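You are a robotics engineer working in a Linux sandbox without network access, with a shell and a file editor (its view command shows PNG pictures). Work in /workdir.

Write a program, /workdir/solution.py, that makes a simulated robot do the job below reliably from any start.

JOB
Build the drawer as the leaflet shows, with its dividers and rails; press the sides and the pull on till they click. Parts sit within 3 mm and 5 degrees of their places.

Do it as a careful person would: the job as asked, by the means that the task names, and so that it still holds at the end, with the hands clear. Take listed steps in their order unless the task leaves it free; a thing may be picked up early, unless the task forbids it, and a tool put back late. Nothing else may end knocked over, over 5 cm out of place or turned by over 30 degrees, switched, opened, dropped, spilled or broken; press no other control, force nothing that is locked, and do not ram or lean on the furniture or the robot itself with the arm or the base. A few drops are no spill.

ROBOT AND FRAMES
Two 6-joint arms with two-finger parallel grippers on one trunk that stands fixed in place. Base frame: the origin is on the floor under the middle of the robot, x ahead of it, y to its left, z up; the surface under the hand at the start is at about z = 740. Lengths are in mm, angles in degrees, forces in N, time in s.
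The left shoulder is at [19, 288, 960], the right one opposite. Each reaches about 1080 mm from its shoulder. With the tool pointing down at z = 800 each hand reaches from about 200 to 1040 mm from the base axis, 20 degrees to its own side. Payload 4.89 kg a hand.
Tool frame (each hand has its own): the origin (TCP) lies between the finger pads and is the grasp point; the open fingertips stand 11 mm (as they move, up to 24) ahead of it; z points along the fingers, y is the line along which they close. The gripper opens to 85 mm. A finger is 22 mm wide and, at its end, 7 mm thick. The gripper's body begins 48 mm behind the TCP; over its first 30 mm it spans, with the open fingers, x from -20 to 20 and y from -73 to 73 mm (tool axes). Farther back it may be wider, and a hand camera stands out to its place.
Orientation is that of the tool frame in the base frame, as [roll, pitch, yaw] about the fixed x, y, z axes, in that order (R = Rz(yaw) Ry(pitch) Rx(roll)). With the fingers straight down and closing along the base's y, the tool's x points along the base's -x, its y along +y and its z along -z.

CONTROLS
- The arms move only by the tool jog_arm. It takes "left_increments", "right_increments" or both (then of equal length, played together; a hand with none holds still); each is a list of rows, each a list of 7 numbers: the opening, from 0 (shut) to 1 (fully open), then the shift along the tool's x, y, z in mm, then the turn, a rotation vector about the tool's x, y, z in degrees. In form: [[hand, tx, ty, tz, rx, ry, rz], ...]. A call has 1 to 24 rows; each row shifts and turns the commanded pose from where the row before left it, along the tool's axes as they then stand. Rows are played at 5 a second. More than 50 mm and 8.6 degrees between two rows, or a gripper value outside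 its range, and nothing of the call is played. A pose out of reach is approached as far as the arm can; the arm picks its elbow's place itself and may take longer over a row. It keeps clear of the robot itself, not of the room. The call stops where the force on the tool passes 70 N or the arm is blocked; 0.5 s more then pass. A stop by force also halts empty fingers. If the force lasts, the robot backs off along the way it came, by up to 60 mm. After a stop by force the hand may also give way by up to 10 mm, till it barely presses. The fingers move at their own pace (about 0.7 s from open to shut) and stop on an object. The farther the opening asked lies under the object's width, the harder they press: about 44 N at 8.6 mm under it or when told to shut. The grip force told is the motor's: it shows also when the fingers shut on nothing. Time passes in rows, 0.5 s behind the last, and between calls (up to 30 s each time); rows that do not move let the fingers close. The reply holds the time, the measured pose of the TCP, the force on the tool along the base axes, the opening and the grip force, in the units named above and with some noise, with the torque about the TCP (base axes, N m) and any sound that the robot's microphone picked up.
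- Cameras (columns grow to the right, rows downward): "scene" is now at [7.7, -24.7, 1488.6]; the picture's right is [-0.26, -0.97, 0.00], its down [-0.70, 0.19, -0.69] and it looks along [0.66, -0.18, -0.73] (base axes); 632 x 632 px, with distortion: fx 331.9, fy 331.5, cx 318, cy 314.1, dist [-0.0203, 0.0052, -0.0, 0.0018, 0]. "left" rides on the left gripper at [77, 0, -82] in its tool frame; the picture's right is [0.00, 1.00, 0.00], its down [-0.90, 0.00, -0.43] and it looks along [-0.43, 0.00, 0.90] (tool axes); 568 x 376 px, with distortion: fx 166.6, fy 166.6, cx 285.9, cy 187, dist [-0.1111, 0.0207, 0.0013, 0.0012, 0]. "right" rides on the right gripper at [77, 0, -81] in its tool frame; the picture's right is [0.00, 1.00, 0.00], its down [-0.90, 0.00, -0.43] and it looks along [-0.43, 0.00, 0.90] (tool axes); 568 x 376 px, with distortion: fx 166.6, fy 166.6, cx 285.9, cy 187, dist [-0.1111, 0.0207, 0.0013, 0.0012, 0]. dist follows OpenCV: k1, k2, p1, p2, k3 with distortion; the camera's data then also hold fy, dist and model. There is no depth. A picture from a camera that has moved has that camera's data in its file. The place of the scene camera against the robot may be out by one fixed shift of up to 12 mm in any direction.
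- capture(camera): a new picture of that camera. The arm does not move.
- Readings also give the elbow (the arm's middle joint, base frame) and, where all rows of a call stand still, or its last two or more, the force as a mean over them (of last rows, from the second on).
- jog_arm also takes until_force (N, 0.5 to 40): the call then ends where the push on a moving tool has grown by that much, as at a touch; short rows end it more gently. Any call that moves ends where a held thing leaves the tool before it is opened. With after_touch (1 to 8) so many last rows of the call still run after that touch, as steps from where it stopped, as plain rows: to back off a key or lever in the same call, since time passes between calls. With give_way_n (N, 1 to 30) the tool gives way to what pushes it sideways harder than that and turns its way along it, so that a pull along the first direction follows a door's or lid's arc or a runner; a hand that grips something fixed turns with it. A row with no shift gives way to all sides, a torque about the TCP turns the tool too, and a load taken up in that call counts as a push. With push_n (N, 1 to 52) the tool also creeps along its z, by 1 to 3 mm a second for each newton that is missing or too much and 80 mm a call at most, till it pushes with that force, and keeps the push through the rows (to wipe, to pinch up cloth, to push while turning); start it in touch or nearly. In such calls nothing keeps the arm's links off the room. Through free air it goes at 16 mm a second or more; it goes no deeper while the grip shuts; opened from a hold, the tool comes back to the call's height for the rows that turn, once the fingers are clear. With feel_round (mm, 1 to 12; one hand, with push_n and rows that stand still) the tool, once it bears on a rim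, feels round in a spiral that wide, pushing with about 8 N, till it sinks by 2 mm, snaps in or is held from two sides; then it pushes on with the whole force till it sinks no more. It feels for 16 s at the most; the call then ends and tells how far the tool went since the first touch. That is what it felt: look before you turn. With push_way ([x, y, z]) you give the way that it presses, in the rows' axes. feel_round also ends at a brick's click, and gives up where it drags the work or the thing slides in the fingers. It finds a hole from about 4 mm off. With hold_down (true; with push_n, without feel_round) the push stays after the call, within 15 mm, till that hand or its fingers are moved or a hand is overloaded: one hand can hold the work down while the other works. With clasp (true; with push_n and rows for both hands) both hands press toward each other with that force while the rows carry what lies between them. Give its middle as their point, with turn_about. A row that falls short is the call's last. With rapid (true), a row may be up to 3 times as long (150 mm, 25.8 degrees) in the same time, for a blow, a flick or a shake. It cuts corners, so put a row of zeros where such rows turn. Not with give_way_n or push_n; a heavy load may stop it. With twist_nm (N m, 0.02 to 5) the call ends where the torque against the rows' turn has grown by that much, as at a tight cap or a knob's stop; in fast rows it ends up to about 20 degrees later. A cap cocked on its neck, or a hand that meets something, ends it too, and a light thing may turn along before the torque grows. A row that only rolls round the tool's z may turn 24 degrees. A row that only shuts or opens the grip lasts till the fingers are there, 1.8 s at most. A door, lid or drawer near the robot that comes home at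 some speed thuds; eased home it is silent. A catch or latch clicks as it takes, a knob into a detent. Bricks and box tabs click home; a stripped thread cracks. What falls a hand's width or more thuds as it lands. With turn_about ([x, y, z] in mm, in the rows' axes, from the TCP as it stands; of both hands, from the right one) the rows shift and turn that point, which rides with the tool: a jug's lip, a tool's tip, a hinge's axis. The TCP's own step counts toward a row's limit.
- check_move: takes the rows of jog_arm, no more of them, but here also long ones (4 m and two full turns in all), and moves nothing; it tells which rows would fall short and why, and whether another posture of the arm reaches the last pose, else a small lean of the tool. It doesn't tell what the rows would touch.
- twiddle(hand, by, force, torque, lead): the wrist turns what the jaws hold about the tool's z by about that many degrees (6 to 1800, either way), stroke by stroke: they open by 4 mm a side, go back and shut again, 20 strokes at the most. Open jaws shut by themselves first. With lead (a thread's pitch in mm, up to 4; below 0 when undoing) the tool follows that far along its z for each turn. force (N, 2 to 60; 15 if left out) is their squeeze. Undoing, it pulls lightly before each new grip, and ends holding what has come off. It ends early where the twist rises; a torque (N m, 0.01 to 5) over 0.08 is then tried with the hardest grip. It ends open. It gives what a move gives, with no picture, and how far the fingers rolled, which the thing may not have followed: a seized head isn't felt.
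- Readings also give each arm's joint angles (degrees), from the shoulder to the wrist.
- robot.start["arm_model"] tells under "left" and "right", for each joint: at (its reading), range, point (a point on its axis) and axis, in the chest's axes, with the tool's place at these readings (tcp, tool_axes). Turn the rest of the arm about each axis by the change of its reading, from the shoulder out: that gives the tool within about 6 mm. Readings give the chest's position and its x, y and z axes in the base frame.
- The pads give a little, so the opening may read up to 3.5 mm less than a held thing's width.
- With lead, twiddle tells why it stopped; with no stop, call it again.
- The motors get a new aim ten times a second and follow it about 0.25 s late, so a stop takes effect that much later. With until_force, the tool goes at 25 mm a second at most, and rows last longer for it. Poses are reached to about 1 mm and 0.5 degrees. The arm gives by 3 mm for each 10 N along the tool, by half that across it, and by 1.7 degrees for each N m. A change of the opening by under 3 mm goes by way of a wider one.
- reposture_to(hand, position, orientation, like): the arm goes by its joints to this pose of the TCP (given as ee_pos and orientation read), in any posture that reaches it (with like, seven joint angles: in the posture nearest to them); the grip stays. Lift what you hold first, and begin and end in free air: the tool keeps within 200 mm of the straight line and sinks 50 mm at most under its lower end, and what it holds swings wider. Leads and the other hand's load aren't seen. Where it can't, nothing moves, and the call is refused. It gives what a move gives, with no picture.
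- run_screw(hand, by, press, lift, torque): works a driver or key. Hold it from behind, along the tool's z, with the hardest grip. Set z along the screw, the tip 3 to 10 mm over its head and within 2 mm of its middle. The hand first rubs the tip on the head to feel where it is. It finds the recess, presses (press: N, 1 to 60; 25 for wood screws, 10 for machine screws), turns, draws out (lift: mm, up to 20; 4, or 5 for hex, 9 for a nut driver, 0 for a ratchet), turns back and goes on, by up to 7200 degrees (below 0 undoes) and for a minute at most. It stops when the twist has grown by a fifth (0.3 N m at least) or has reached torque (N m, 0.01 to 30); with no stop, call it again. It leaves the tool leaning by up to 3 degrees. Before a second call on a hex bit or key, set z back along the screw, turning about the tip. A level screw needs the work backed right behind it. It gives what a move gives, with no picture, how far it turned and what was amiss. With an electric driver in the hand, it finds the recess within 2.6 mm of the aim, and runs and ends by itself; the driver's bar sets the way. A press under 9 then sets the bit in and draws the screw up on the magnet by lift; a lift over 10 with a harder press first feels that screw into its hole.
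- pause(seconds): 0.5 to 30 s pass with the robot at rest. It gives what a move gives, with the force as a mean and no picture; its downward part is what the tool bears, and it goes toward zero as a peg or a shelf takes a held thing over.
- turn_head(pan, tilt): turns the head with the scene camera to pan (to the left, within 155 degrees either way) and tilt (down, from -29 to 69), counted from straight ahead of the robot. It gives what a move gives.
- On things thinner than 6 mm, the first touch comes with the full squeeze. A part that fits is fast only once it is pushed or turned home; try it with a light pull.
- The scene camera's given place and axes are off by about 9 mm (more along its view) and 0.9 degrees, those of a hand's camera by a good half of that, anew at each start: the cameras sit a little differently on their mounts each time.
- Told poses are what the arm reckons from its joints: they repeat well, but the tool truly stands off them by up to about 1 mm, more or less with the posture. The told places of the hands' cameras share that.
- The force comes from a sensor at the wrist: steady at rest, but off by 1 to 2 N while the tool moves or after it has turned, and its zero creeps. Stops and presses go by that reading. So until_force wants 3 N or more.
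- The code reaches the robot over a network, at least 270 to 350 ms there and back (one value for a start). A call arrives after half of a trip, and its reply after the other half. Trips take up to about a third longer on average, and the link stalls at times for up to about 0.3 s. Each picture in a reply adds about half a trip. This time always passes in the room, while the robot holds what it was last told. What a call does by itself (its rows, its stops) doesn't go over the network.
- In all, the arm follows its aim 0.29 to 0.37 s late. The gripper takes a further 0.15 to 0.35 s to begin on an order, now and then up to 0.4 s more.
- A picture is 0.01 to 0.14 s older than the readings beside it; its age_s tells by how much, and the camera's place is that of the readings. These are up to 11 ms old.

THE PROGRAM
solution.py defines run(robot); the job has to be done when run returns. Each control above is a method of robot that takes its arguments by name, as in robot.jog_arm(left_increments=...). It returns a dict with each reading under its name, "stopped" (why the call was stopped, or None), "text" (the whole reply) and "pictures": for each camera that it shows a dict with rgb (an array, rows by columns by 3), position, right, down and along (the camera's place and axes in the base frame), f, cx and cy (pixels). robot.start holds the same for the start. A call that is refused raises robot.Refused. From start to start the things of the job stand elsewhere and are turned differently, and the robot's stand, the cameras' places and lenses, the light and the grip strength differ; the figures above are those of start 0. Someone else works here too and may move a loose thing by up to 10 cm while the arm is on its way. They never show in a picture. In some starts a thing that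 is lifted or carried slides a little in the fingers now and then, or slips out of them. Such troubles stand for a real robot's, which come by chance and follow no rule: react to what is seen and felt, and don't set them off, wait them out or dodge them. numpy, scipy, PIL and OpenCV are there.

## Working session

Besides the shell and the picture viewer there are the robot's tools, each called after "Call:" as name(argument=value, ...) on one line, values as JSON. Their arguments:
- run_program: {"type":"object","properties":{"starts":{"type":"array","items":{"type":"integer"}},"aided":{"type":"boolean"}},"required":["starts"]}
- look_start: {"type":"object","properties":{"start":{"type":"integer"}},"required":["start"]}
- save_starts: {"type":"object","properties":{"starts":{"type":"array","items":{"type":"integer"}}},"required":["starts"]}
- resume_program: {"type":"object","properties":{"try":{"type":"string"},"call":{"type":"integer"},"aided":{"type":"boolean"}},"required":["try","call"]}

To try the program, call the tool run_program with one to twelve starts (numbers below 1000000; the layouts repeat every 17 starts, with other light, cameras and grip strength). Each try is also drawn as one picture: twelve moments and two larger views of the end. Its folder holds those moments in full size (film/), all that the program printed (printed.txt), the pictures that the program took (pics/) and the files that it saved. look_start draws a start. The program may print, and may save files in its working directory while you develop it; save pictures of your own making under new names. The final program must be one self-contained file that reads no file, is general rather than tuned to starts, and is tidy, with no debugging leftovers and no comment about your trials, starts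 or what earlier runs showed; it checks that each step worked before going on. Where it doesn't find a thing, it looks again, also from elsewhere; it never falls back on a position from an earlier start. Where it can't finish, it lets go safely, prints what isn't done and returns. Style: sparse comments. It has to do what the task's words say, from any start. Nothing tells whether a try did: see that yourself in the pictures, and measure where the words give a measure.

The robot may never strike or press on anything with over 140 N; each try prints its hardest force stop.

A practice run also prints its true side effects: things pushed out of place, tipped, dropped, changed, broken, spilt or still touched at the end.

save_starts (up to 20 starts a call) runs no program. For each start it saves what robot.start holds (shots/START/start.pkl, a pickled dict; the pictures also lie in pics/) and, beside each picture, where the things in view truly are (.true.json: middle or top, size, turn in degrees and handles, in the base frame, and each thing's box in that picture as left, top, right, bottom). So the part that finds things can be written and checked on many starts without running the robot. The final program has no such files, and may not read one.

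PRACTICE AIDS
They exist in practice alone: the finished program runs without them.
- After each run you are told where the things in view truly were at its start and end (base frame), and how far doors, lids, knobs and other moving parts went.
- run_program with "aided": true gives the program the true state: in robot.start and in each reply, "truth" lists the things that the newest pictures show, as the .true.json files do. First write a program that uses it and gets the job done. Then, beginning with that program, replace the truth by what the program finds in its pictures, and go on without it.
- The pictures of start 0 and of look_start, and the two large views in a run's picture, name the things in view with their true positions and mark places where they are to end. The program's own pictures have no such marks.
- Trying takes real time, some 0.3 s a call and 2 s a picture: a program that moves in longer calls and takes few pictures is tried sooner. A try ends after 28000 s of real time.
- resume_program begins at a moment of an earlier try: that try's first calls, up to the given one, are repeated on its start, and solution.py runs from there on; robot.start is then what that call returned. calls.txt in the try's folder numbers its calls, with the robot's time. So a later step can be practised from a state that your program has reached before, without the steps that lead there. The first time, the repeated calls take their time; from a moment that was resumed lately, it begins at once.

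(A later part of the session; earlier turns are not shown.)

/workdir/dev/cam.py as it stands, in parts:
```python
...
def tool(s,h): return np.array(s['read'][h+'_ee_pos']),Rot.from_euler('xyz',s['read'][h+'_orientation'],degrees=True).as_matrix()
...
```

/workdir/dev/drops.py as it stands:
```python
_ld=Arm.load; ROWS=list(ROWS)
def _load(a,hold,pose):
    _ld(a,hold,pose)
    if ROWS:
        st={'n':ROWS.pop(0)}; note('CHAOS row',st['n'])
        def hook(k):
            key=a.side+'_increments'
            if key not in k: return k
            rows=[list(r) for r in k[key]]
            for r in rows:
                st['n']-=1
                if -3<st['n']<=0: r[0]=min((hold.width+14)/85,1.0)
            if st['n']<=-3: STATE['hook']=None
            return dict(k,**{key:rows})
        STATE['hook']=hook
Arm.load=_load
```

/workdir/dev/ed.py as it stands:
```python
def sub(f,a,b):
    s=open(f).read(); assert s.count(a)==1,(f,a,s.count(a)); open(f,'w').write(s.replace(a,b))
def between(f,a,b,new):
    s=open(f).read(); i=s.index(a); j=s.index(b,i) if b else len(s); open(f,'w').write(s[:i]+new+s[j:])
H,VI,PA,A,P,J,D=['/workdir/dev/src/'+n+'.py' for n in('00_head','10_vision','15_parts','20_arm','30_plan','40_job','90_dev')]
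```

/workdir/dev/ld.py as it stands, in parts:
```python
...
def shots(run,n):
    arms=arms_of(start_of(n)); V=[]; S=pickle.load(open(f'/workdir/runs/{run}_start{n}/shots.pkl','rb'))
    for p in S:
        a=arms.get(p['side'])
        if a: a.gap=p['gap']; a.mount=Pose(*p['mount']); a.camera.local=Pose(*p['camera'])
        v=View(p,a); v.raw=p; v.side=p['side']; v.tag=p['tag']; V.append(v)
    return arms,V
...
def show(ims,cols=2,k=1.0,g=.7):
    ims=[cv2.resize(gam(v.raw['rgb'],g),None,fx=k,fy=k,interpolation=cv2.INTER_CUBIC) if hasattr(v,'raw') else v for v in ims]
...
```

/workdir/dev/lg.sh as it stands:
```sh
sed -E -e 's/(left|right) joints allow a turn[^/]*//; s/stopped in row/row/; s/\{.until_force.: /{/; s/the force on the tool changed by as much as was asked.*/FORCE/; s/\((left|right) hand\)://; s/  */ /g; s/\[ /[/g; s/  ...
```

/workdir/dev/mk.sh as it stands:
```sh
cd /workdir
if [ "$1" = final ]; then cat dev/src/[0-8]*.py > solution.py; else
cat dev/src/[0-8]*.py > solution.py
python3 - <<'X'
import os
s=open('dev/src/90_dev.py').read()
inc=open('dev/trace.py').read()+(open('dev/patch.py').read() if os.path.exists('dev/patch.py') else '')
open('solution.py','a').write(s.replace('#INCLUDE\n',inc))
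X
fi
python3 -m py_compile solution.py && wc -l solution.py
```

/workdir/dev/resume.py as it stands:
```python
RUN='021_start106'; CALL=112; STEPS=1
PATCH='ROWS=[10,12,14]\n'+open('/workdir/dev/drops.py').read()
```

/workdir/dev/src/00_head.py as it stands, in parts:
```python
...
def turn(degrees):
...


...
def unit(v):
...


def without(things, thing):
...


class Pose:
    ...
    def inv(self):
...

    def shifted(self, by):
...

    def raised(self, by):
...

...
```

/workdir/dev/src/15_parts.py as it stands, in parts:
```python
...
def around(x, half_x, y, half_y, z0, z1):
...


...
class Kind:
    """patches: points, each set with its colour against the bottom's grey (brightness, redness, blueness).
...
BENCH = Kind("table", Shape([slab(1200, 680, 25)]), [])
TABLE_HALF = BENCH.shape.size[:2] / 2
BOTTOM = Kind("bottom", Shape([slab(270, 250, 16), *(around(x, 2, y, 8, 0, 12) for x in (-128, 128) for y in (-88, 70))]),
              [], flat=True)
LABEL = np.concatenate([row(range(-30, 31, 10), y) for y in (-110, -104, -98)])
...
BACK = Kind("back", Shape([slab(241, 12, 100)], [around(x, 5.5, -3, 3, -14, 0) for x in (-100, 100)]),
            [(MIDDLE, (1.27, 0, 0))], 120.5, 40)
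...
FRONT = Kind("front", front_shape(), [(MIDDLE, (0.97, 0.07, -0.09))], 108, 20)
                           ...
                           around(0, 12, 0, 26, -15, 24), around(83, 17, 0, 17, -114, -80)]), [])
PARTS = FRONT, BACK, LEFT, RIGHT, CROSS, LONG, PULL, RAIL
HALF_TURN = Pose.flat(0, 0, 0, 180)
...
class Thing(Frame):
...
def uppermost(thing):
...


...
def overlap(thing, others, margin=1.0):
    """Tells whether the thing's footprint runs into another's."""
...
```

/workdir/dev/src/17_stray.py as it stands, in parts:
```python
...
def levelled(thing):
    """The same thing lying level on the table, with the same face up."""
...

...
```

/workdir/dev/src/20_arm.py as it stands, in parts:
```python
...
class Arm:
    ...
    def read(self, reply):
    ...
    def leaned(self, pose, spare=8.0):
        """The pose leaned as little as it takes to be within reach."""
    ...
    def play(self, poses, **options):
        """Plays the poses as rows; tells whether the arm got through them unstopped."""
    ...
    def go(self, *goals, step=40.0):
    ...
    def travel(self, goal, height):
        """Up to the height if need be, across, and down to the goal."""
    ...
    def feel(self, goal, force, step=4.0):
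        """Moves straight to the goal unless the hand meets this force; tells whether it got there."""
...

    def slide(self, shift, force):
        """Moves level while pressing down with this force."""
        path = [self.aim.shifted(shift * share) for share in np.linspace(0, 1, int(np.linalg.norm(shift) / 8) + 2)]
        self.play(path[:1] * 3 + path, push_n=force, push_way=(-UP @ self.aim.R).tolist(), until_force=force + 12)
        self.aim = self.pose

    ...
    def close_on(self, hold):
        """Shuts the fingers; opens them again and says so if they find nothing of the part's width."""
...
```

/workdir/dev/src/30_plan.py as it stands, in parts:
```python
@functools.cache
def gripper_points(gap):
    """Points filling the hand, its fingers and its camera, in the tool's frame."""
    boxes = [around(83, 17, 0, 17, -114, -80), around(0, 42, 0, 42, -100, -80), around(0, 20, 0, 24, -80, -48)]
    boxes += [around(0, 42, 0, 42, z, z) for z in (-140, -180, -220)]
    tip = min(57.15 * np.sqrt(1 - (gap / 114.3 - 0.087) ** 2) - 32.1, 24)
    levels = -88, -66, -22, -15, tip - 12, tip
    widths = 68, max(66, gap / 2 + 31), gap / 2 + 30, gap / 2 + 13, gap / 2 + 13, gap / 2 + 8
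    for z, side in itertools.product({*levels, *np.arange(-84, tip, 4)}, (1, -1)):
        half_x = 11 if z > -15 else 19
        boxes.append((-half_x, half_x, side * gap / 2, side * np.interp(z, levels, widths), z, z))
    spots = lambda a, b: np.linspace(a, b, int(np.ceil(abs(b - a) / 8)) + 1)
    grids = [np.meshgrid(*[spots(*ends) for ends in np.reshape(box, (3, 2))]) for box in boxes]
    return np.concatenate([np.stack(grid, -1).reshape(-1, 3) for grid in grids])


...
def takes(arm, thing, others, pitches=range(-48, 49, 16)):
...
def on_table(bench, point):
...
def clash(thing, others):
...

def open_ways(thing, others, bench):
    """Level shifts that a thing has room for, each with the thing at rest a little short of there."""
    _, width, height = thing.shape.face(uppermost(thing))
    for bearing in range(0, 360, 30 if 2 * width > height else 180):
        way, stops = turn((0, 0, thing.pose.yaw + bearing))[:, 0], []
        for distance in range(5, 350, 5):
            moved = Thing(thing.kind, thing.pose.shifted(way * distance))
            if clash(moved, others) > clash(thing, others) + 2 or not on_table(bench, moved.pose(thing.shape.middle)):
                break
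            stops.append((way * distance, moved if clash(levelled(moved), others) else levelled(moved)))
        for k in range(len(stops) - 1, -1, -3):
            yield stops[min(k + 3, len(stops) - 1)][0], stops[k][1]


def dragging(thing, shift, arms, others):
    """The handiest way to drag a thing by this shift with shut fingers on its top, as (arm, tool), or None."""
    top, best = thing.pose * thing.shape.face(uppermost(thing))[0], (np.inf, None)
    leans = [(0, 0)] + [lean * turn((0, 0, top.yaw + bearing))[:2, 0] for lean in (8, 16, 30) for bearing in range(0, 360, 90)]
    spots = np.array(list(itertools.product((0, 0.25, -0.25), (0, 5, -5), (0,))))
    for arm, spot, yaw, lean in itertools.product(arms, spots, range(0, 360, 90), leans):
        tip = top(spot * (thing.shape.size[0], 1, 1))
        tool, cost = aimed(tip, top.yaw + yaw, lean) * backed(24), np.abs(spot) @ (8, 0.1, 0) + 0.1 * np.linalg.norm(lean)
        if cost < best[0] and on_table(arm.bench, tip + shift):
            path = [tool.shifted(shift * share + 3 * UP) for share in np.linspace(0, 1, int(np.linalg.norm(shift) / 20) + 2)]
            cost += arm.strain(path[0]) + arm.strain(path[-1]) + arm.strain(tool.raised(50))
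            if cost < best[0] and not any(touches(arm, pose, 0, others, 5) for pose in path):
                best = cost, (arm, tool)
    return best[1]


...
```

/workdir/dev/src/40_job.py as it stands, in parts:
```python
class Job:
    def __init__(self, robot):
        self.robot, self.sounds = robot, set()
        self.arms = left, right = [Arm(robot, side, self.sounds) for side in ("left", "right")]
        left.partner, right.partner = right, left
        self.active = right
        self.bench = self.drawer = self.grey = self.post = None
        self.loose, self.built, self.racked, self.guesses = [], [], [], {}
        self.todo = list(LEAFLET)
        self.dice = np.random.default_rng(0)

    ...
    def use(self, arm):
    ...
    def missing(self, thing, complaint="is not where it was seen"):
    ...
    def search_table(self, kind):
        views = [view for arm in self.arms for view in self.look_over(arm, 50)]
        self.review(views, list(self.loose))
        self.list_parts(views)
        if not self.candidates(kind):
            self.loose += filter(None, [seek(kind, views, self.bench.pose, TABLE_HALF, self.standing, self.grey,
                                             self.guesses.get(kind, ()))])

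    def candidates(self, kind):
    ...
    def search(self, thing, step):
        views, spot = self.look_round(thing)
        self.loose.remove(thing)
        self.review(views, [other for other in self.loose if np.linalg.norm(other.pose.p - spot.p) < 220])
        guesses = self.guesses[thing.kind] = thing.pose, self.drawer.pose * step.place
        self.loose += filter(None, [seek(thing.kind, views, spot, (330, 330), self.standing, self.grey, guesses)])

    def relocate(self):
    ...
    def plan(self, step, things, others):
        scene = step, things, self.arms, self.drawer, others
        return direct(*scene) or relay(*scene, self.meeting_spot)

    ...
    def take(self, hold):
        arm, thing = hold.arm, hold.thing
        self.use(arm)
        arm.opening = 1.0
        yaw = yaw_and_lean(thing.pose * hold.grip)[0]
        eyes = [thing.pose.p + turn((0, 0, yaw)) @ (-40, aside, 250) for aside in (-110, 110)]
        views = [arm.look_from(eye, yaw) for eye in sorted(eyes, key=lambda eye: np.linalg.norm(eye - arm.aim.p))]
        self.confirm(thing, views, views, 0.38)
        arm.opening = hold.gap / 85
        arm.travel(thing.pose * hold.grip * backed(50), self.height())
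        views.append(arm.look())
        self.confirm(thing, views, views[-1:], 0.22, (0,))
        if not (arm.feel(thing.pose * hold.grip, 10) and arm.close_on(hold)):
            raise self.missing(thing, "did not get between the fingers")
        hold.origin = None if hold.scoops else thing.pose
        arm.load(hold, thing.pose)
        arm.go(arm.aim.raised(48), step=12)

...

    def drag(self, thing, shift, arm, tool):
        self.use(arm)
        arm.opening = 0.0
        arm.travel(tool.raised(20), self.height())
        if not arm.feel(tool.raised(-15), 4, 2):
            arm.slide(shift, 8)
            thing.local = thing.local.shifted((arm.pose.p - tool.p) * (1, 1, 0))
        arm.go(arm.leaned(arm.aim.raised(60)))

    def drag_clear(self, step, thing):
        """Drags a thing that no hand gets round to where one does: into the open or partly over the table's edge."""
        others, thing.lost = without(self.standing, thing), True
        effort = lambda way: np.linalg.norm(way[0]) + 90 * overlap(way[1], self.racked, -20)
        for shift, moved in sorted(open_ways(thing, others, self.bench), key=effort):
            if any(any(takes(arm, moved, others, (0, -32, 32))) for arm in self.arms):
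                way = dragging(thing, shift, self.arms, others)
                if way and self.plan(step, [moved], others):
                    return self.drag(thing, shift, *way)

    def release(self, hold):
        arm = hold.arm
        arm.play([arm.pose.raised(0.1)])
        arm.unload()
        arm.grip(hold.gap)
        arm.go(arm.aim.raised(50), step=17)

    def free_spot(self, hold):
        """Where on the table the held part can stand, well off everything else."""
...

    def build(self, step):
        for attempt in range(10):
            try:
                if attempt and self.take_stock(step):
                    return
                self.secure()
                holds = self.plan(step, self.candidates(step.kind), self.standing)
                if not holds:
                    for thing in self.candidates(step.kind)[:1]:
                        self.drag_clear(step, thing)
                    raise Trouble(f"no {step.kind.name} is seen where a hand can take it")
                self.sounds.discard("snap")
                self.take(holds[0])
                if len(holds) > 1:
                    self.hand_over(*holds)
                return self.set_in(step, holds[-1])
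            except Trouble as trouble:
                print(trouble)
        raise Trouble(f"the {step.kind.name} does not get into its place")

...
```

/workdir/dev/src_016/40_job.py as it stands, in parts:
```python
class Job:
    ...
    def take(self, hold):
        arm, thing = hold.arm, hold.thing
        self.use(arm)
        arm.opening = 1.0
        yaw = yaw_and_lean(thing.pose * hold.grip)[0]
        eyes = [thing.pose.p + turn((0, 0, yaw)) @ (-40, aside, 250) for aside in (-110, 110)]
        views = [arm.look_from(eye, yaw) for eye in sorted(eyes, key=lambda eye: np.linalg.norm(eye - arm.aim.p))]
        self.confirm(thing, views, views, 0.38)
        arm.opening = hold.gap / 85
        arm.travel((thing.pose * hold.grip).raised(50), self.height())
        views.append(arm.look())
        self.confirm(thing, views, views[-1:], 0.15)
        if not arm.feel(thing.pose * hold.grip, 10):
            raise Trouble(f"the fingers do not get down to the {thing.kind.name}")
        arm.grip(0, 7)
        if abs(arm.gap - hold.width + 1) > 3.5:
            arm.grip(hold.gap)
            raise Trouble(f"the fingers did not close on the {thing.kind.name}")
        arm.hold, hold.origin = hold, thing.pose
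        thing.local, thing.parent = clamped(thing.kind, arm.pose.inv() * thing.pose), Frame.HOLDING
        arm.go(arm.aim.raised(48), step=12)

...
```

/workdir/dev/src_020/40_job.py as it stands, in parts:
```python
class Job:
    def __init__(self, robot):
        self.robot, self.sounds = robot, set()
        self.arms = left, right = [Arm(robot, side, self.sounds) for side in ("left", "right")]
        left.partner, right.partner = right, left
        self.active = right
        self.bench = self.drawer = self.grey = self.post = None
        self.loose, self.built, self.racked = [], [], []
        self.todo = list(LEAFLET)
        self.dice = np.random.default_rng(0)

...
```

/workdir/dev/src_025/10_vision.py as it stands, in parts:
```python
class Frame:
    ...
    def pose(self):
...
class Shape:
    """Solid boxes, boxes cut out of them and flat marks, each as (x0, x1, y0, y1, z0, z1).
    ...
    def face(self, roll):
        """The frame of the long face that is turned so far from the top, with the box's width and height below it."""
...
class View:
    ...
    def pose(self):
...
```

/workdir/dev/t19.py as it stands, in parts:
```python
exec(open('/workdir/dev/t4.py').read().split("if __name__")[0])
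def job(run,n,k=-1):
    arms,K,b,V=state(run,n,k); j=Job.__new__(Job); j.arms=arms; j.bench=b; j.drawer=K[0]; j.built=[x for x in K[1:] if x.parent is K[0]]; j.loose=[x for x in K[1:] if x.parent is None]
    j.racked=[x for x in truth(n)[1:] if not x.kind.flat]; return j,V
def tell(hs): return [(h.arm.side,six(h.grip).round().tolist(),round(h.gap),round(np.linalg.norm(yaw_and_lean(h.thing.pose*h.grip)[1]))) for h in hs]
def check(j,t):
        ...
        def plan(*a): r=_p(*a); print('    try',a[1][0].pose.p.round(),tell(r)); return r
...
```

View /workdir/view/a.png

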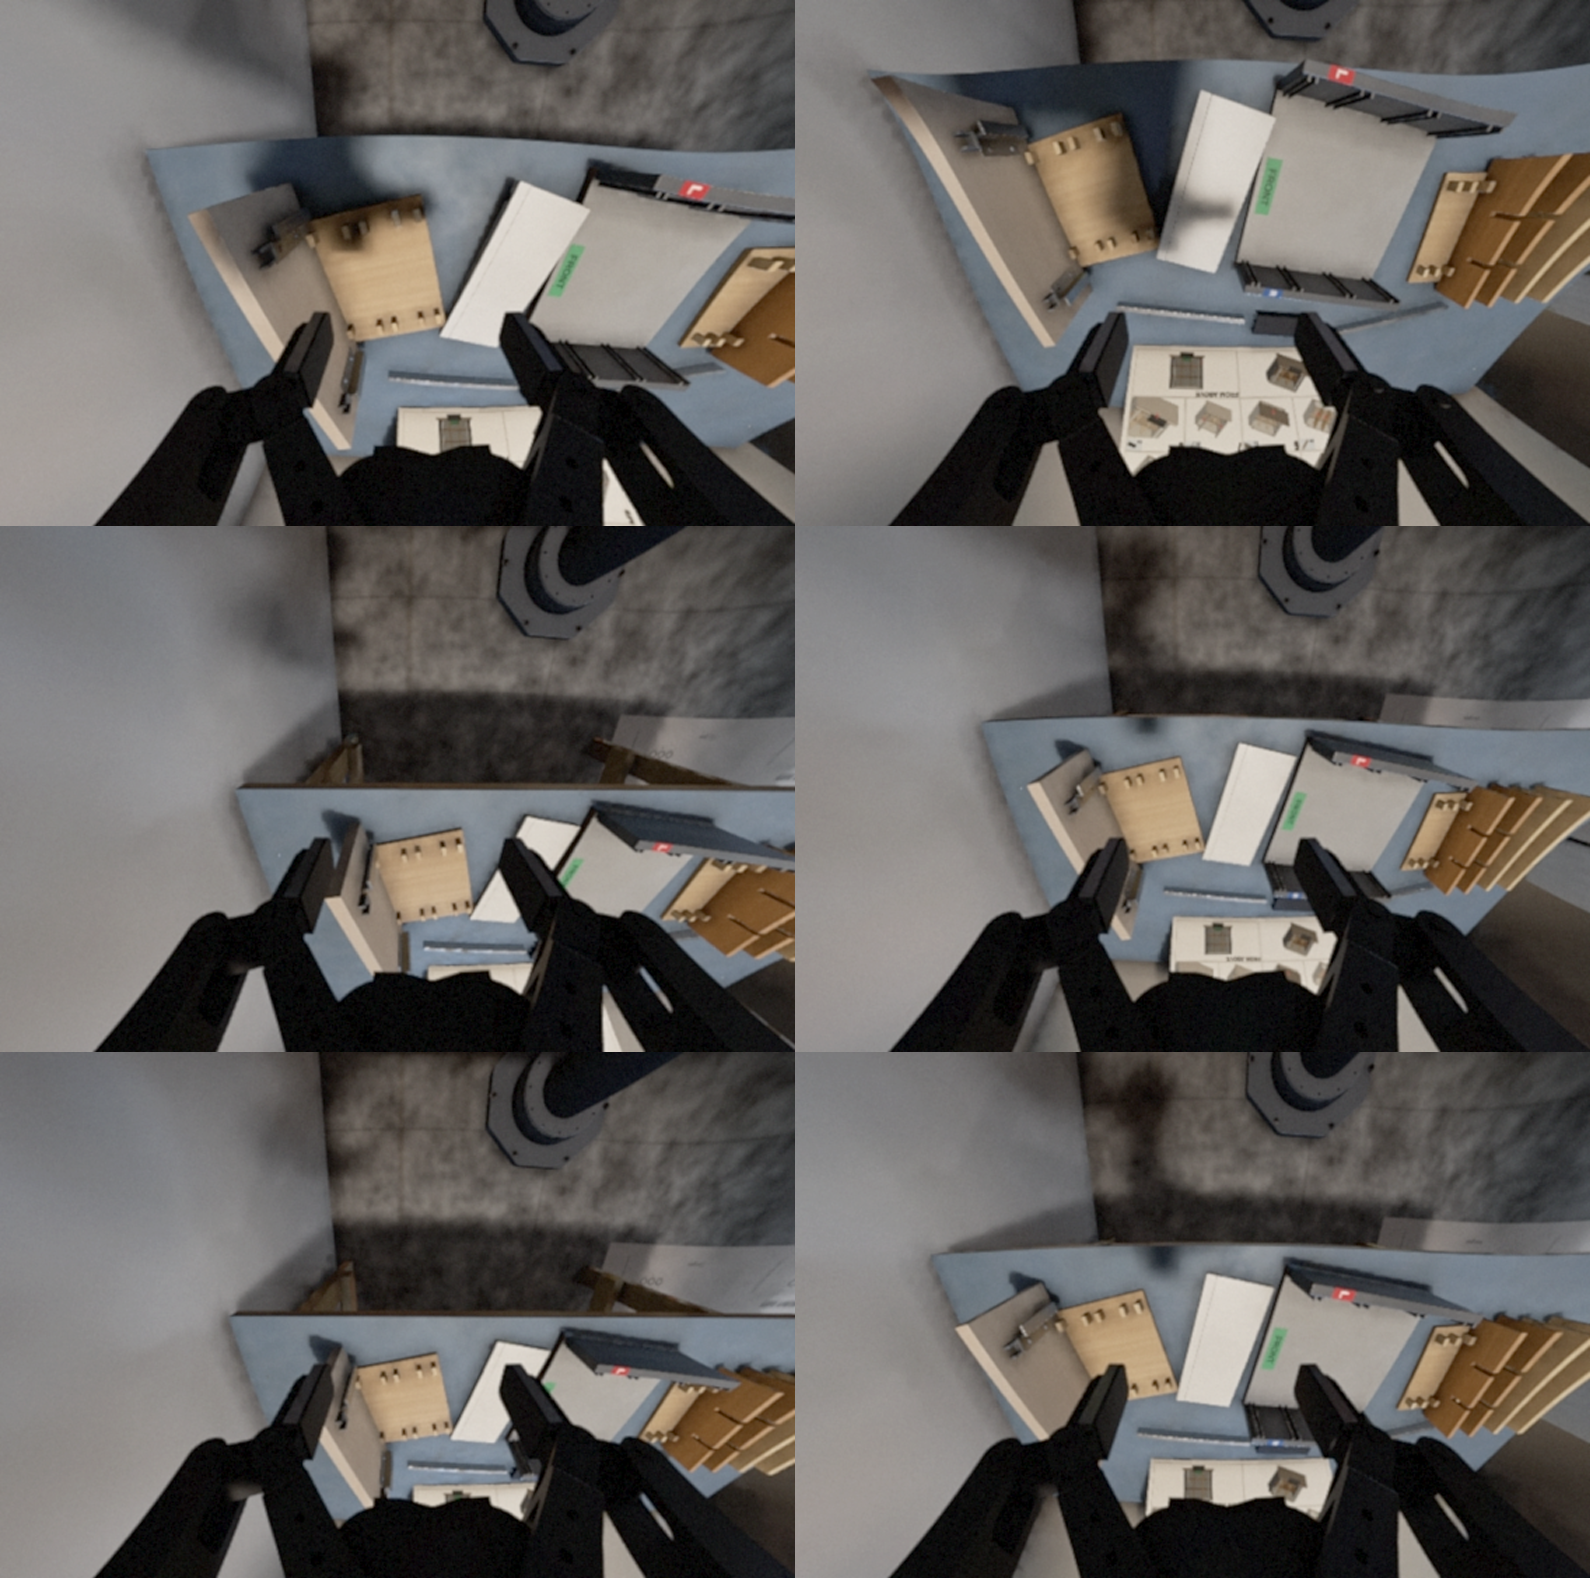

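```bash
cd /workdir; sed -i 's/arm.slide(shift, 8)/arm.slide(shift, 18)/' dev/src/40_job.py; sed -i 's/ROWS=\[10,12,14\]/ROWS=[10]/' dev/resume.py; sed -i "s/,a.reply\['text'\].split('\\\\n')\[-2:\]//" dev/trace.py; grep slide dev/trace.py; sh dev/mk.sh
```

```text
traced(Arm,'slide',lambda r,t,a,s,f: note('  slide',a.side,s,a.pose.p,yaw_and_lean(a.pose),'F',a.force))
1774 solution.py
```

Call:
resume_program(try="021_start106", call=112, aided=true)

```text
start 106: the program ran to its end; ended at 814 s after 149 calls; force stops 0; side effects: none; picture: runs/029_start106/film.png
truly, at the start (base frame, mm): drawer bottom middle [720.0, -177.0, 754.0], turned -9.0 degrees; drawer back middle [725.0, -544.0, 799.0], turned 13.0 degrees; drawer front middle [739.0, -605.0, 816.0], turned 13.0 degrees; cross divider middle [768.0, 86.0, 779.0], turned 2.0 degrees; long divider middle [764.0, 178.0, 779.0], turned 2.0 degrees; cross divider middle [766.0, 132.0, 779.0], turned 2.0 degrees; long divider middle [762.0, 224.0, 779.0], turned 2.0 degrees; gallery rail middle [953.0, 16.0, 749.0], turned 14.0 degrees; gallery rail middle [931.0, -412.0, 749.0], turned -7.0 degrees; left drawer side middle [770.0, 33.0, 786.0], turned -88.0 degrees; right drawer side middle [771.0, -375.0, 777.0], turned 103.0 degrees; edge pull middle [960.0, -215.0, 749.0], turned -96.0 degrees; board rack middle [726.0, -548.0, 753.0], turned -77.0 degrees; board rack middle [766.0, 130.0, 753.0], turned -88.0 degrees
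truly, at the end (base frame, mm): drawer bottom middle [722.0, -178.0, 754.0], turned -9.0 degrees; drawer back middle [751.0, -537.0, 782.0], turned 13.0 degrees; drawer front middle [740.0, -605.0, 816.0], turned 13.0 degrees; cross divider middle [768.0, 86.0, 779.0], turned 2.0 degrees; long divider middle [764.0, 178.0, 779.0], turned 2.0 degrees; cross divider middle [766.0, 132.0, 779.0], turned 2.0 degrees; long divider middle [762.0, 224.0, 779.0], turned 2.0 degrees; gallery rail middle [953.0, 16.0, 749.0], turned 14.0 degrees; gallery rail middle [931.0, -412.0, 749.0], turned -7.0 degrees; left drawer side middle [598.0, -159.0, 794.0], turned -9.0 degrees; right drawer side middle [845.0, -196.0, 794.0], turned -9.0 degrees; edge pull middle [960.0, -215.0, 749.0], turned -96.0 degrees
the back slipped out of the fingers
no back is seen where a hand can take it
no back is seen where a hand can take it
no back is seen where a hand can take it
no back is seen where a hand can take it
no back is seen where a hand can take it
no back is seen where a hand can take it
no back is seen where a hand can take it
no back is seen where a hand can take it
no back is seen where a hand can take it
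the back does not get into its place
Not done: back, cross divider, cross divider, long divider, long divider, front, rail, rail, pull
```

```bash
cd /workdir; sh dev/lg.sh $(ls runs | tail -1) 260
```

```text
STEP back call 112
capture keys ['stopped', 'text', 'taken', 'truth', 'pictures']
 there #1 [724.4 -544.8 849. 13.2] [0.74 0.74] like 0.98
 there #2 [724.4 -544.7 849. 13.2] [0.74 0.74 0.51] like 0.98
CHAOS row 10
take back None right grip [-20. 0. -8.] (0.0, ([0., 0.])) gap 32.0 12.1 held [19.57 0. 8.7 0. 0. 0.] F [0.7 0.4 -1.8] call 121 25s
 jog 122 r 16 {} [711.8 -113.9 1024.9] F [0.2 0.4 -0.1] T [-0.07 0.01 0.] gap 0.0 / heard: thud
set_in TROUBLE the back slipped out of the fingers
search #8 [(([1047., -215., 845., -8., 8., -91.]), array([1037.7, -215.1, 795.8]), (6, 3, 3, 4, 2, 2))] TRUE [([741.0, -540.0, 782.0], 13.0, 59, [751.0, 813.0])] 54s
drag [1046.5 -215.4 845. -91.3] 0s
search #13 [(([1050., -217., 845., -8., 11., -90.]), array([1038.9, -215.6, 796.5]), (6, 3, 3, 4, 2, 2))] TRUE [([741.0, -540.0, 782.0], 13.0, 59, [751.0, 813.0])] 55s
drag [1049.7 -217. 845.3 -90.5] 0s
search #18 [(([1049., -218., 844., -7., 11., -89.]), array([1038.9, -216.3, 795.1]), (6, 3, 3, 4, 2, 2))] TRUE [([741.0, -540.0, 782.0], 13.0, 59, [751.0, 813.0])] 43s
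drag [1048.9 -218.3 844.1 -90.] 0s
search #23 [(([750., -583., 808., -10., 83., -146.]), array([740.1, -540.9, 782.4]), (6, 3, 3, 4, 2, 2))] TRUE [([741.0, -540.0, 782.0], 13.0, 59, [751.0, 813.0])] 42s
 jog 172 r 18 {4} [739.1 -537.6 817.4] F [0.3 0. 0.4] T [0.03 0.06 0.] gap 0.0 / row 10 FORCE
 slide right [-37.71 155.49 0.] [705. -386.5 763.9] (-76.49825465258301, ([0.58, -0.27])) F [2.9 -10.4 18.6]
drag [715.7 -431.2 808.1 -166.4] 62s
search #28 [(([749., -580., 811., -9., 78., -149.]), array([739.9, -539.6, 783.]), (6, 3, 3, 4, 2, 2))] TRUE [([741.0, -538.0, 782.0], 13.0, 56, [749.0, 815.0])] 49s
 jog 190 r 18 {4} [739.6 -536.6 819.2] F [-0.8 0.2 0.4] T [0. -0.1 -0.01] gap 0.0 / row 10 FORCE
 jog 191 r 18 {'push_n': 18, 'push_way': [0.0034906514152237317, 0.0017453177327606494, 0.9999923845803572], 'until_force': 30} [763.4 -513.1 806.1] F [1.2 2.8 3.2] T [0.13 0. 0.01] gap 0.0 / row 10 FORCE
 slide right [76.35 72.08 0.] [763.4 -513.1 806.1] (-76.70000000000002, ([0.02, -0.1])) F [1.2 2.8 3.2]
drag [773.7 -556.4 811.4 -166.6] 58s
search #33 [(([751., -585., 805., -10., 86., -144.]), array([740.8, -542. , 781.4]), (6, 3, 3, 4, 2, 2))] TRUE [([741.0, -540.0, 781.0], 13.0, 62, [753.0, 810.0])] 55s
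 jog 206 r 18 {4} [740. -539. 817.] F [1.1 -0.2 0.9] T [0.07 0.15 0.] gap 0.0 / row 10 FORCE
 slide right [105.37 99.61 0.] [844.5 -443.9 764.] (-76.70026180005237, ([-0.03, -0.31])) F [-7.6 -6.8 17.6]
drag [855.4 -489.5 805.2 -166.6] 79s
search #38 [(([755., -576., 813., -9., 75., -150.]), array([745.6, -537.4, 782.6]), (6, 3, 3, 4, 2, 2))] TRUE [([746.0, -536.0, 783.0], 13.0, 53, [748.0, 817.0])] 48s
 jog 223 r 18 {4} [745.3 -533.7 820.1] F [-0.5 0.4 0.5] T [-0.03 -0.05 0.] gap 0.0 / row 9 FORCE
 slide right [69.1 65.2 0.] [814.2 -468.9 785.] (-76.49991273349309, ([-0.12, 0.07])) F [-4.6 1.4 7.6]
drag [824.3 -511.3 812.6 -166.7] 64s
search #43 [(([759., -576., 813., -9., 75., -150.]), array([749.3, -536.7, 782.6]), (6, 3, 3, 4, 2, 2))] TRUE [([750.0, -535.0, 783.0], 13.0, 53, [748.0, 817.0])] 58s
 jog 239 r 18 {4} [748.6 -532.8 819.5] F [0.1 -0.4 0.5] T [0.09 0.03 0.01] gap 0.0 / row 9 FORCE
 jog 240 r 16 {'push_n': 18, 'push_way': [-0.0034906514152237313, 0.003490630148980681, 0.9999878153526974], 'until_force': 30} [751.6 -530.7 816.4] F [0. 1.1 -0.3] T [-0.01 -0.03 0.] gap 0.0 / row 6 FORCE
 slide right [65.52 61.7 0.] [751.6 -530.7 816.4] (-76.8000872665069, ([-0.07, -0.12])) F [0. 1.1 -0.3]
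drag [761.7 -573.1 812.6 -166.7] 67s
search #48 [(([760., -579., 809., -9., 81., -148.]), array([750.2, -538.4, 781.9]), (6, 3, 3, 4, 2, 2))] TRUE [([751.0, -537.0, 782.0], 13.0, 58, [750.0, 814.0])] 48s
 jog 255 r 18 {4} [749.1 -535.1 818.2] F [0. 0.4 0.] T [0.01 0.01 0.] gap 0.0 / row 9 FORCE
 slide right [-36.57 155.77 0.] [715. -383. 763.9] (-77.09973819994762, ([0.16, -0.27])) F [1.9 -11. 18.2]
drag [725.3 -427.1 808.9 -166.8] 63s
build TROUBLE the back does not get into its place
work TROUBLE the back does not get into its place
END 261 calls 48 shots 1035 s jog 391 capture 60
```

```bash
cd /workdir; cat > /tmp/t.py <<'E'
exec(open('/workdir/dev/ld.py').read())
arms,V=shots('029',106)
show([V[4],V[19],V[25],V[26]],2,1.4)
E
python3 /tmp/t.py
```

```text
(no output)
```

View /workdir/view/a.png

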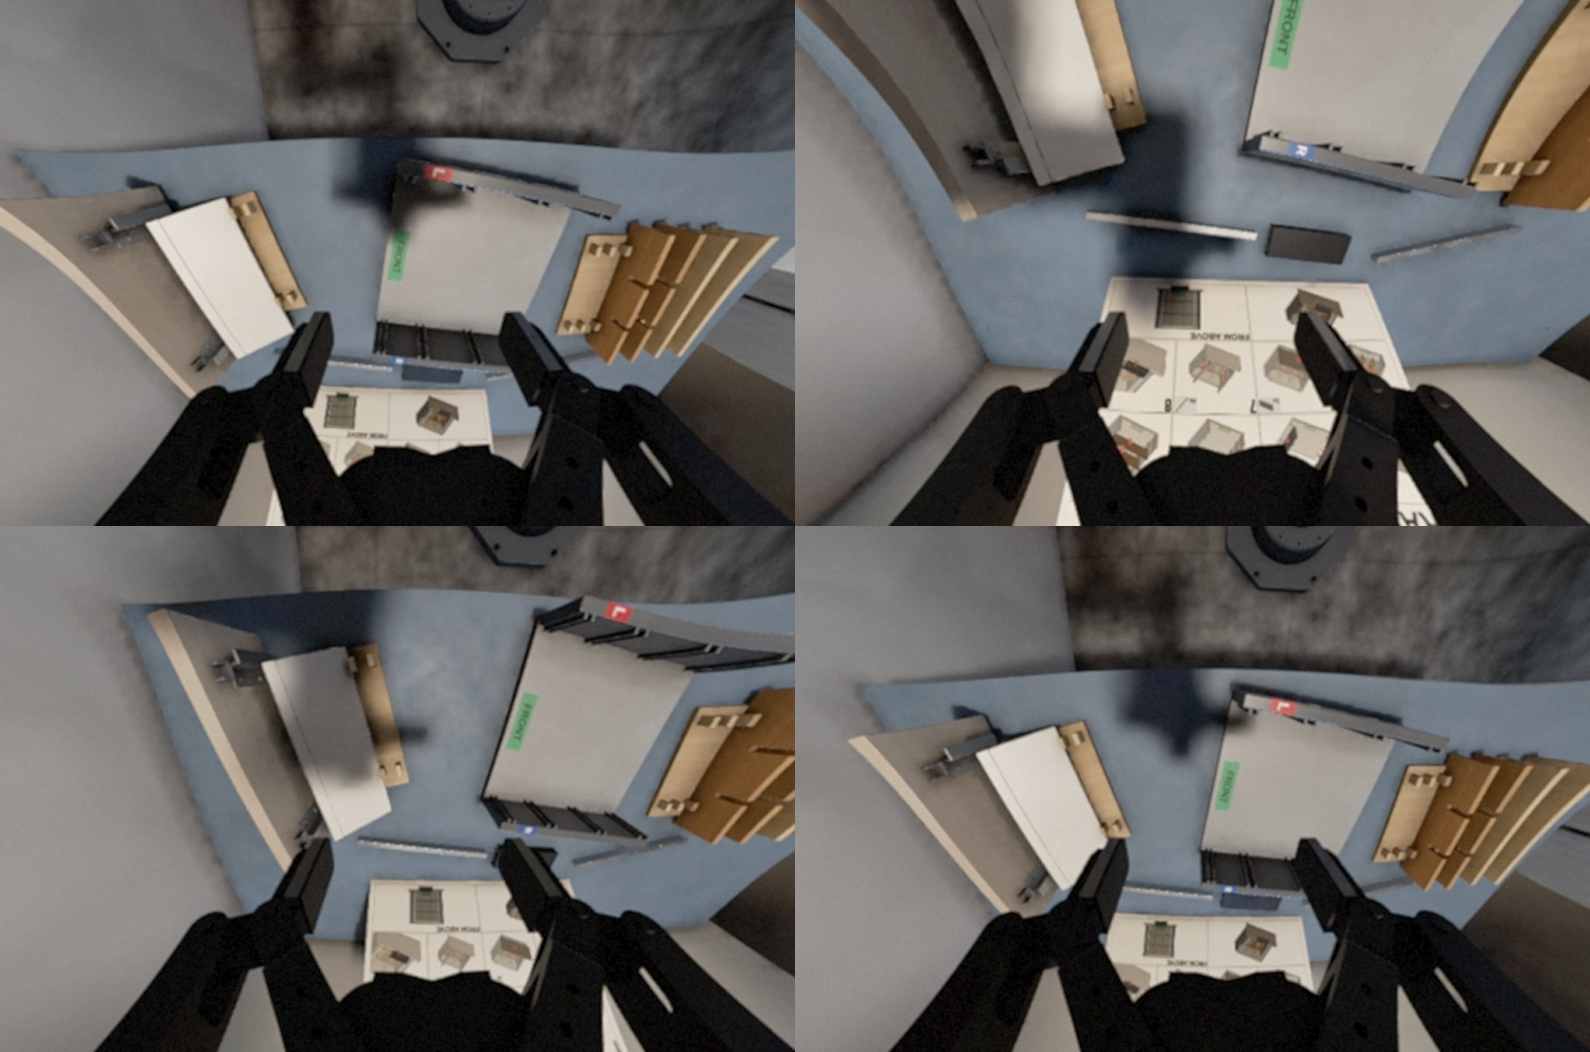

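```bash
cd /workdir; cat > /tmp/e.py <<'X'
exec(open('/workdir/dev/ed.py').read())
S='/workdir/dev/src/17_stray.py'
sub(PA,'TABLE_HALF = BENCH.shape.size[:2] / 2\n','TABLE_HALF = BENCH.shape.size[:2] / 2\nLEAFLET_FOOT = -130\n')
sub(J,'''        self.loose += filter(None, [seek(thing.kind, views, spot, (330, 330), self.standing, self.grey, guesses)])
''','''        self.seek(thing.kind, views, self.bench.pose.inv()(spot.p)[0], 380)
''')
sub(J,'''        guesses = self.guesses[thing.kind] = thing.pose''','''        self.guesses[thing.kind] = thing.pose''')
sub(J,'''            self.loose += filter(None, [seek(kind, views, self.bench.pose, TABLE_HALF, self.standing, self.grey,
                                             self.guesses.get(kind, ()))])
''','''            self.seek(kind, views, 0, TABLE_HALF[0])

    def seek(self, kind, views, x, half_length):
        """Lists the likeliest part of this kind on a stretch of the table in front of the leaflet, however it lies."""
        half = half_length, (TABLE_HALF[1] + 50 - LEAFLET_FOOT) / 2
        area = self.bench.pose * Pose((x, LEAFLET_FOOT + half[1], 0))
        self.loose += filter(None, [seek(kind, views, area, half, self.standing, self.grey, self.guesses.get(kind, ()))])
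''')
between(P,'def open_ways','def dragging','''def open_ways(thing, others, racked, bench):
    """Level shifts that a thing has room for, each with the thing at rest a little short of there."""
    _, width, height = thing.shape.face(uppermost(thing))
    for bearing in range(0, 360, 30 if 2 * width > height else 180):
        way, stops = turn((0, 0, thing.pose.yaw + bearing))[:, 0], []
        for distance in range(5, 350, 5):
            moved = Thing(thing.kind, thing.pose.shifted(way * distance))
            if clash(moved, others) > clash(thing, others) + 2 or not on_table(bench, moved.pose(thing.shape.middle)):
                break
            level = levelled(moved)
            stops.append((way * distance, moved if clash(level, others) or overlap(level, racked) else level))
        for k in range(len(stops) - 1, -1, -3):
            yield stops[min(k + 3, len(stops) - 1)][0], stops[k][1]


''')
between(J,'    def drag(self','    def release','''    def drag(self, thing, shift, arm, tool):
        top = thing.pose * thing.shape.face(uppermost(thing))[0]
        self.dragged.append((thing.pose.p, unit(shift)))
        self.use(arm)
        arm.opening = 0.0
        arm.travel(tool.raised(20), self.height())
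        if not arm.feel(tool.raised(-15), 4, 2):
            arm.slide(shift, -18 * top.R[:, 2])
            thing.local = thing.local.shifted((arm.pose.p - tool.p) * (1, 1, 0))
        arm.go(arm.leaned(arm.aim.raised(60)))

    def drag_clear(self, step, thing):
        """Drags a thing that no hand gets round to where one does: into the open or partly over the table's edge."""
        def effort(way):
            shift, moved = way
            crosswise = np.linalg.norm(np.cross(unit(shift), thing.pose.R[:, 0])) * overlap(thing, self.racked)
            in_vain = sum(np.linalg.norm(p - thing.pose.p) < 20 and line @ unit(shift) > 0.8 for p, line in self.dragged)
            return np.linalg.norm(shift) + 90 * overlap(moved, self.racked, -20) + 200 * (crosswise + in_vain)

        others, thing.lost = without(self.standing, thing), True
        for shift, moved in sorted(open_ways(thing, others, self.racked, self.bench), key=effort):
            if any(any(takes(arm, moved, others, (0, -32, 32))) for arm in self.arms):
                way = dragging(thing, shift, self.arms, others)
                if way and self.plan(step, [moved], others):
                    return self.drag(thing, shift, *way)

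''')
sub(J,'self.loose, self.built, self.racked, self.guesses = [], [], [], {}','self.loose, self.built, self.racked, self.dragged, self.guesses = [], [], [], [], {}')
between(A,'    def slide','    def grip','''    def slide(self, shift, push):
        """Moves by the shift while pressing with this force vector."""
        path = [self.aim.shifted(shift * share) for share in np.linspace(0, 1, int(np.linalg.norm(shift) / 8) + 2)]
        force = float(np.linalg.norm(push))
        self.play(path[:1] * 4 + path, push_n=force, push_way=(unit(push) @ self.aim.R).tolist(), until_force=force + 15)
        self.aim = self.pose

''')
X
python3 /tmp/e.py; sed -i 's/j.racked=\[x/j.dragged=[]; j.racked=[x/' dev/t19.py
cat > /tmp/t.py <<'E'
exec(open('/workdir/dev/t19.py').read().split("if __name__")[0].replace('split("if __name__")','split("if __na"+"me__")')) if 0 else exec(open('/workdir/dev/t19.py').read().rsplit("if __name__",1)[0])
j,V=job('029',106,2); t=j.candidates(BACK)[0]
t.local=Pose((750,-583,808),turn((-10,83,-146))); check(j,t)
E
python3 /tmp/t.py
```

```text
[ 750. -583.  808.  -10.   83. -146.] plan [] 14s
    try [ 619. -615.  808.] [('right', [53.0, -11.0, -12.0, -136.0, -8.0, 19.0], 45, 23)]
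  drag [-146.  -35.   -0.] right [ 739. -538.  812.] (-76.41499772596586, array([0., 0.]))
  51s
```

```bash
cd /workdir; cat >> dev/drops.py <<'E'
_ts=Job.take_stock; STOCK=[globals().get('STOCKS',5)]
def take_stock(j,step):
    STOCK[0]-=1
    if STOCK[0]<0: raise RuntimeError('enough')
    return _ts(j,step)
Job.take_stock=take_stock
E
sh dev/mk.sh
```

```text
1789 solution.py
```

Call:
resume_program(try="021_start106", call=112, aided=true)

```text
start 106: the program ran to its end; ended at 711 s after 123 calls; force stops 0; side effects: none; picture: runs/030_start106/film.png
truly, at the start (base frame, mm): drawer bottom middle [720.0, -177.0, 754.0], turned -9.0 degrees; drawer back middle [725.0, -544.0, 799.0], turned 13.0 degrees; drawer front middle [739.0, -605.0, 816.0], turned 13.0 degrees; cross divider middle [768.0, 86.0, 779.0], turned 2.0 degrees; long divider middle [764.0, 178.0, 779.0], turned 2.0 degrees; cross divider middle [766.0, 132.0, 779.0], turned 2.0 degrees; long divider middle [762.0, 224.0, 779.0], turned 2.0 degrees; gallery rail middle [953.0, 16.0, 749.0], turned 14.0 degrees; gallery rail middle [931.0, -412.0, 749.0], turned -7.0 degrees; left drawer side middle [770.0, 33.0, 786.0], turned -88.0 degrees; right drawer side middle [771.0, -375.0, 777.0], turned 103.0 degrees; edge pull middle [960.0, -215.0, 749.0], turned -96.0 degrees; board rack middle [726.0, -548.0, 753.0], turned -77.0 degrees; board rack middle [766.0, 130.0, 753.0], turned -88.0 degrees
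truly, at the end (base frame, mm): drawer bottom middle [722.0, -178.0, 754.0], turned -9.0 degrees; drawer back middle [653.0, -429.0, 761.0], turned 6.0 degrees; drawer front middle [750.0, -599.0, 816.0], turned 7.0 degrees; cross divider middle [768.0, 86.0, 779.0], turned 2.0 degrees; long divider middle [764.0, 178.0, 779.0], turned 2.0 degrees; cross divider middle [766.0, 132.0, 779.0], turned 2.0 degrees; long divider middle [762.0, 224.0, 779.0], turned 2.0 degrees; gallery rail middle [953.0, 16.0, 749.0], turned 14.0 degrees; gallery rail middle [931.0, -412.0, 749.0], turned -7.0 degrees; left drawer side middle [598.0, -159.0, 794.0], turned -9.0 degrees; right drawer side middle [845.0, -196.0, 794.0], turned -9.0 degrees; edge pull middle [960.0, -215.0, 749.0], turned -96.0 degrees
the back slipped out of the fingers
the back did not get between the fingers
the back did not get between the fingers
the back did not get between the fingers
the back did not get between the fingers
the back did not get between the fingers
enough
Not done: back, cross divider, cross divider, long divider, long divider, front, rail, rail, pull
```

```bash
cd /workdir; sh dev/lg.sh $(ls runs | tail -1) 260
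```

```text
STEP back call 112
capture keys ['stopped', 'text', 'taken', 'truth', 'pictures']
 there #1 [724.4 -544.9 849. 13.2] [0.75 0.73] like 0.98
 there #2 [724.3 -544.7 849. 13.2] [0.75 0.73 0.44] like 0.99
CHAOS row 10
take back None right grip [-20. 0. -8.] (0.0, ([0., 0.])) gap 32.0 12.1 held [20.65 0. 7.77 0. -0.2 0.] F [0.5 0. -1.5] call 121 23s
 jog 122 r 16 {} [709.8 -113.4 1023.2] F [0.6 0.3 -0.2] T [-0.06 0.08 0.] gap 0.0 / heard: thud
set_in TROUBLE the back slipped out of the fingers
search #8 [(([638., -404., 746., -108., 3., -2.]), array([635.6, -451.5, 762.2]), (6, 3, 3, 4, 2, 2))] TRUE [([636.0, -451.0, 762.0], -3.0, 109, [740.0, 783.0])] 52s
 there #9 [637.9 -404.9 745.2 -3.4] [0.78 0.8] like 0.85
 there #10 [637.7 -404.9 745.5 -3.3] [0.79 0.78 0.72] like 0.86
 jog 143 r 13 {10} [616.6 -503.3 794.4] F [0.6 -1.2 -0.1] T [0.11 0.05 0.14] gap 30.7 / row 10 FORCE
take TROUBLE the back did not get between the fingers
search #16 [(([640., -402., 745., -109., 2., -1.]), array([638. , -449.4, 761.2]), (6, 3, 3, 4, 2, 2))] TRUE [([639.0, -448.0, 762.0], -2.0, 108, [740.0, 783.0])] 52s
 there #17 [639.4 -402.3 745.2 -1.9] [0.78 0.81] like 0.89
 there #18 [639.3 -402.2 745.4 -1.9] [0.79 0.8 0.72] like 0.90
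 jog 165 r 13 {10} [620.4 -501.6 793.7] F [0.9 0.9 0.4] T [0.03 0.08 0.09] gap 30.4 / row 10 FORCE
take TROUBLE the back did not get between the fingers
search #24 [(([641., -398., 745., -109., -0., 0.]), array([641.4, -445.7, 761.2]), (6, 3, 3, 4, 2, 2))] TRUE [([642.0, -444.0, 762.0], 0.0, 108, [740.0, 783.0])] 50s
 there #25 [641. -398.5 745.2 0.2] [0.78 0.81] like 0.86
 there #26 [640.9 -398.4 745.5 0.2] [0.78 0.8 0.73] like 0.86
 jog 187 r 13 {10} [626.7 -497. 794.6] F [-0.2 1. 1.2] T [0.07 -0.02 0.04] gap 31.3 / row 11 FORCE
take TROUBLE the back did not get between the fingers
search #32 [(([643., -392., 745., -108., -3., 2.]), array([645.2, -439.5, 761.]), (6, 3, 3, 4, 2, 2))] TRUE [([646.0, -438.0, 762.0], 3.0, 108, [740.0, 783.0])] 53s
 there #33 [642.7 -392.7 745.3 3.2] [0.8 0.81] like 0.93
 there #34 [642.6 -392.7 745.3 3.3] [0.8 0.81 0.76] like 0.93
 jog 209 r 13 {10} [629.5 -473.4 791.1] F [0. 1.1 -0.5] T [-0.06 -0.04 -0.11] gap 49.3 / row 12 FORCE
take TROUBLE the back did not get between the fingers
search #40 [(([645., -388., 746., -108., -4., 3.]), array([648.6, -435.2, 761.]), (6, 3, 3, 4, 2, 2))] TRUE [([649.0, -434.0, 761.0], 5.0, 108, [740.0, 782.0])] 56s
 there #41 [644.7 -388. 745.4 4.5] [0.79 0.8] like 0.90
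 there #42 [644.7 -388. 745.4 4.6] [0.79 0.8 0.76] like 0.91
 jog 231 r 13 {10} [634.2 -467.6 789.6] F [0.3 2. 1.1] T [0. -0.07 0.01] gap 49.3 / row 12 FORCE
take TROUBLE the back did not get between the fingers
Traceback (most recent call last):
 File "solution.py", line 1705, in g
 try: r = f(*a, **k)
 ~^^^^^^^^^
 File "solution.py", line 1718, in build
 return _build(j, step, *a)
 File "solution.py", line 1619, in build
 if attempt and self.take_stock(step):
 ~~~~~~~~~~~~~~~^^^^^^
 File "<string>", line 21, in take_stock
RuntimeError: enough

Traceback (most recent call last):
 File "solution.py", line 1705, in g
 try: r = f(*a, **k)
 ~^^^^^^^^^
 File "solution.py", line 1648, in work
 self.build(self.todo[0])
 ~~~~~~~~~~^^^^^^^^^^^^^^
 File "solution.py", line 1779, in bb
 left[0] -= 1; return _bb(j, s)
 ~~~^^^^^^
 File "solution.py", line 1705, in g
 try: r = f(*a, **k)
 ~^^^^^^^^^
 File "solution.py", line 1718, in build
 return _build(j, step, *a)
 File "solution.py", line 1619, in build
 if attempt and self.take_stock(step):
 ~~~~~~~~~~~~~~~^^^^^^
 File "<string>", line 21, in take_stock
RuntimeError: enough

END 235 calls 43 shots 562 s jog 285 capture 58
```

```bash
cd /workdir; cat > /tmp/e.py <<'X'
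exec(open('/workdir/dev/ed.py').read())
sub(PA,'PARTS = FRONT','BUMP = Kind("bump", Shape([around(0, 4, 0, 3, -2, 4)]), [])\nPARTS = FRONT')
sub(J,'''        if not (arm.feel(thing.pose * hold.grip, 10) and arm.close_on(hold)):
            raise self.missing(thing, "did not get between the fingers")
''','''        if not arm.feel(thing.pose * hold.grip, 10):
            self.bumps += [Thing(BUMP, arm.pose * Pose((0, side * (hold.gap / 2 + 4), 24))) for side in (1, -1)]
            raise self.missing(thing, "has something in the fingers' way")
        if not arm.close_on(hold):
            raise self.missing(thing, "did not get between the fingers")
''')
sub(J,'scene = step, things, self.arms, self.drawer, others','scene = step, things, self.arms, self.drawer, others + self.bumps')
sub(J,'self.loose, self.built, self.racked, self.dragged, self.guesses = [], [], [], [], {}','self.loose, self.built, self.racked = [], [], []\n        self.bumps, self.dragged, self.guesses = [], [], {}')
sub(J,'''    def build(self, step):
''','''    def build(self, step):
        self.bumps, self.dragged = [], []
''')
X
python3 /tmp/e.py; sed -i 's/j.dragged=\[\];/j.dragged=[]; j.bumps=[];/' dev/t19.py; sed -i 's/STOCKS.,5/STOCKS'"'"',6/' dev/drops.py; sh dev/mk.sh
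```

```text
1795 solution.py
```

Call:
resume_program(try="021_start106", call=112, aided=true)

```text
start 106: the program ran to its end; ended at 484 s after 75 calls; force stops 0; side effects: none; picture: runs/031_start106/film.png
truly, at the start (base frame, mm): drawer bottom middle [720.0, -177.0, 754.0], turned -9.0 degrees; drawer back middle [725.0, -544.0, 799.0], turned 13.0 degrees; drawer front middle [739.0, -605.0, 816.0], turned 13.0 degrees; cross divider middle [768.0, 86.0, 779.0], turned 2.0 degrees; long divider middle [764.0, 178.0, 779.0], turned 2.0 degrees; cross divider middle [766.0, 132.0, 779.0], turned 2.0 degrees; long divider middle [762.0, 224.0, 779.0], turned 2.0 degrees; gallery rail middle [953.0, 16.0, 749.0], turned 14.0 degrees; gallery rail middle [931.0, -412.0, 749.0], turned -7.0 degrees; left drawer side middle [770.0, 33.0, 786.0], turned -88.0 degrees; right drawer side middle [771.0, -375.0, 777.0], turned 103.0 degrees; edge pull middle [960.0, -215.0, 749.0], turned -96.0 degrees; board rack middle [726.0, -548.0, 753.0], turned -77.0 degrees; board rack middle [766.0, 130.0, 753.0], turned -88.0 degrees
truly, at the end (base frame, mm): drawer bottom middle [722.0, -178.0, 754.0], turned -9.0 degrees; drawer back middle [740.0, -66.0, 806.0], turned -9.0 degrees; drawer front middle [739.0, -605.0, 816.0], turned 13.0 degrees; cross divider middle [768.0, 86.0, 779.0], turned 2.0 degrees; long divider middle [764.0, 178.0, 779.0], turned 2.0 degrees; cross divider middle [766.0, 132.0, 779.0], turned 2.0 degrees; long divider middle [762.0, 224.0, 779.0], turned 2.0 degrees; gallery rail middle [953.0, 16.0, 749.0], turned 14.0 degrees; gallery rail middle [931.0, -412.0, 749.0], turned -7.0 degrees;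 left drawer side middle [599.0, -159.0, 794.0], turned -9.0 degrees; right drawer side middle [846.0, -197.0, 794.0], turned -9.0 degrees; edge pull middle [960.0, -215.0, 749.0], turned -96.0 degrees
the back slipped out of the fingers
no back is seen where a hand can take it
enough
Not done: cross divider, cross divider, long divider, long divider, front, rail, rail, pull
```

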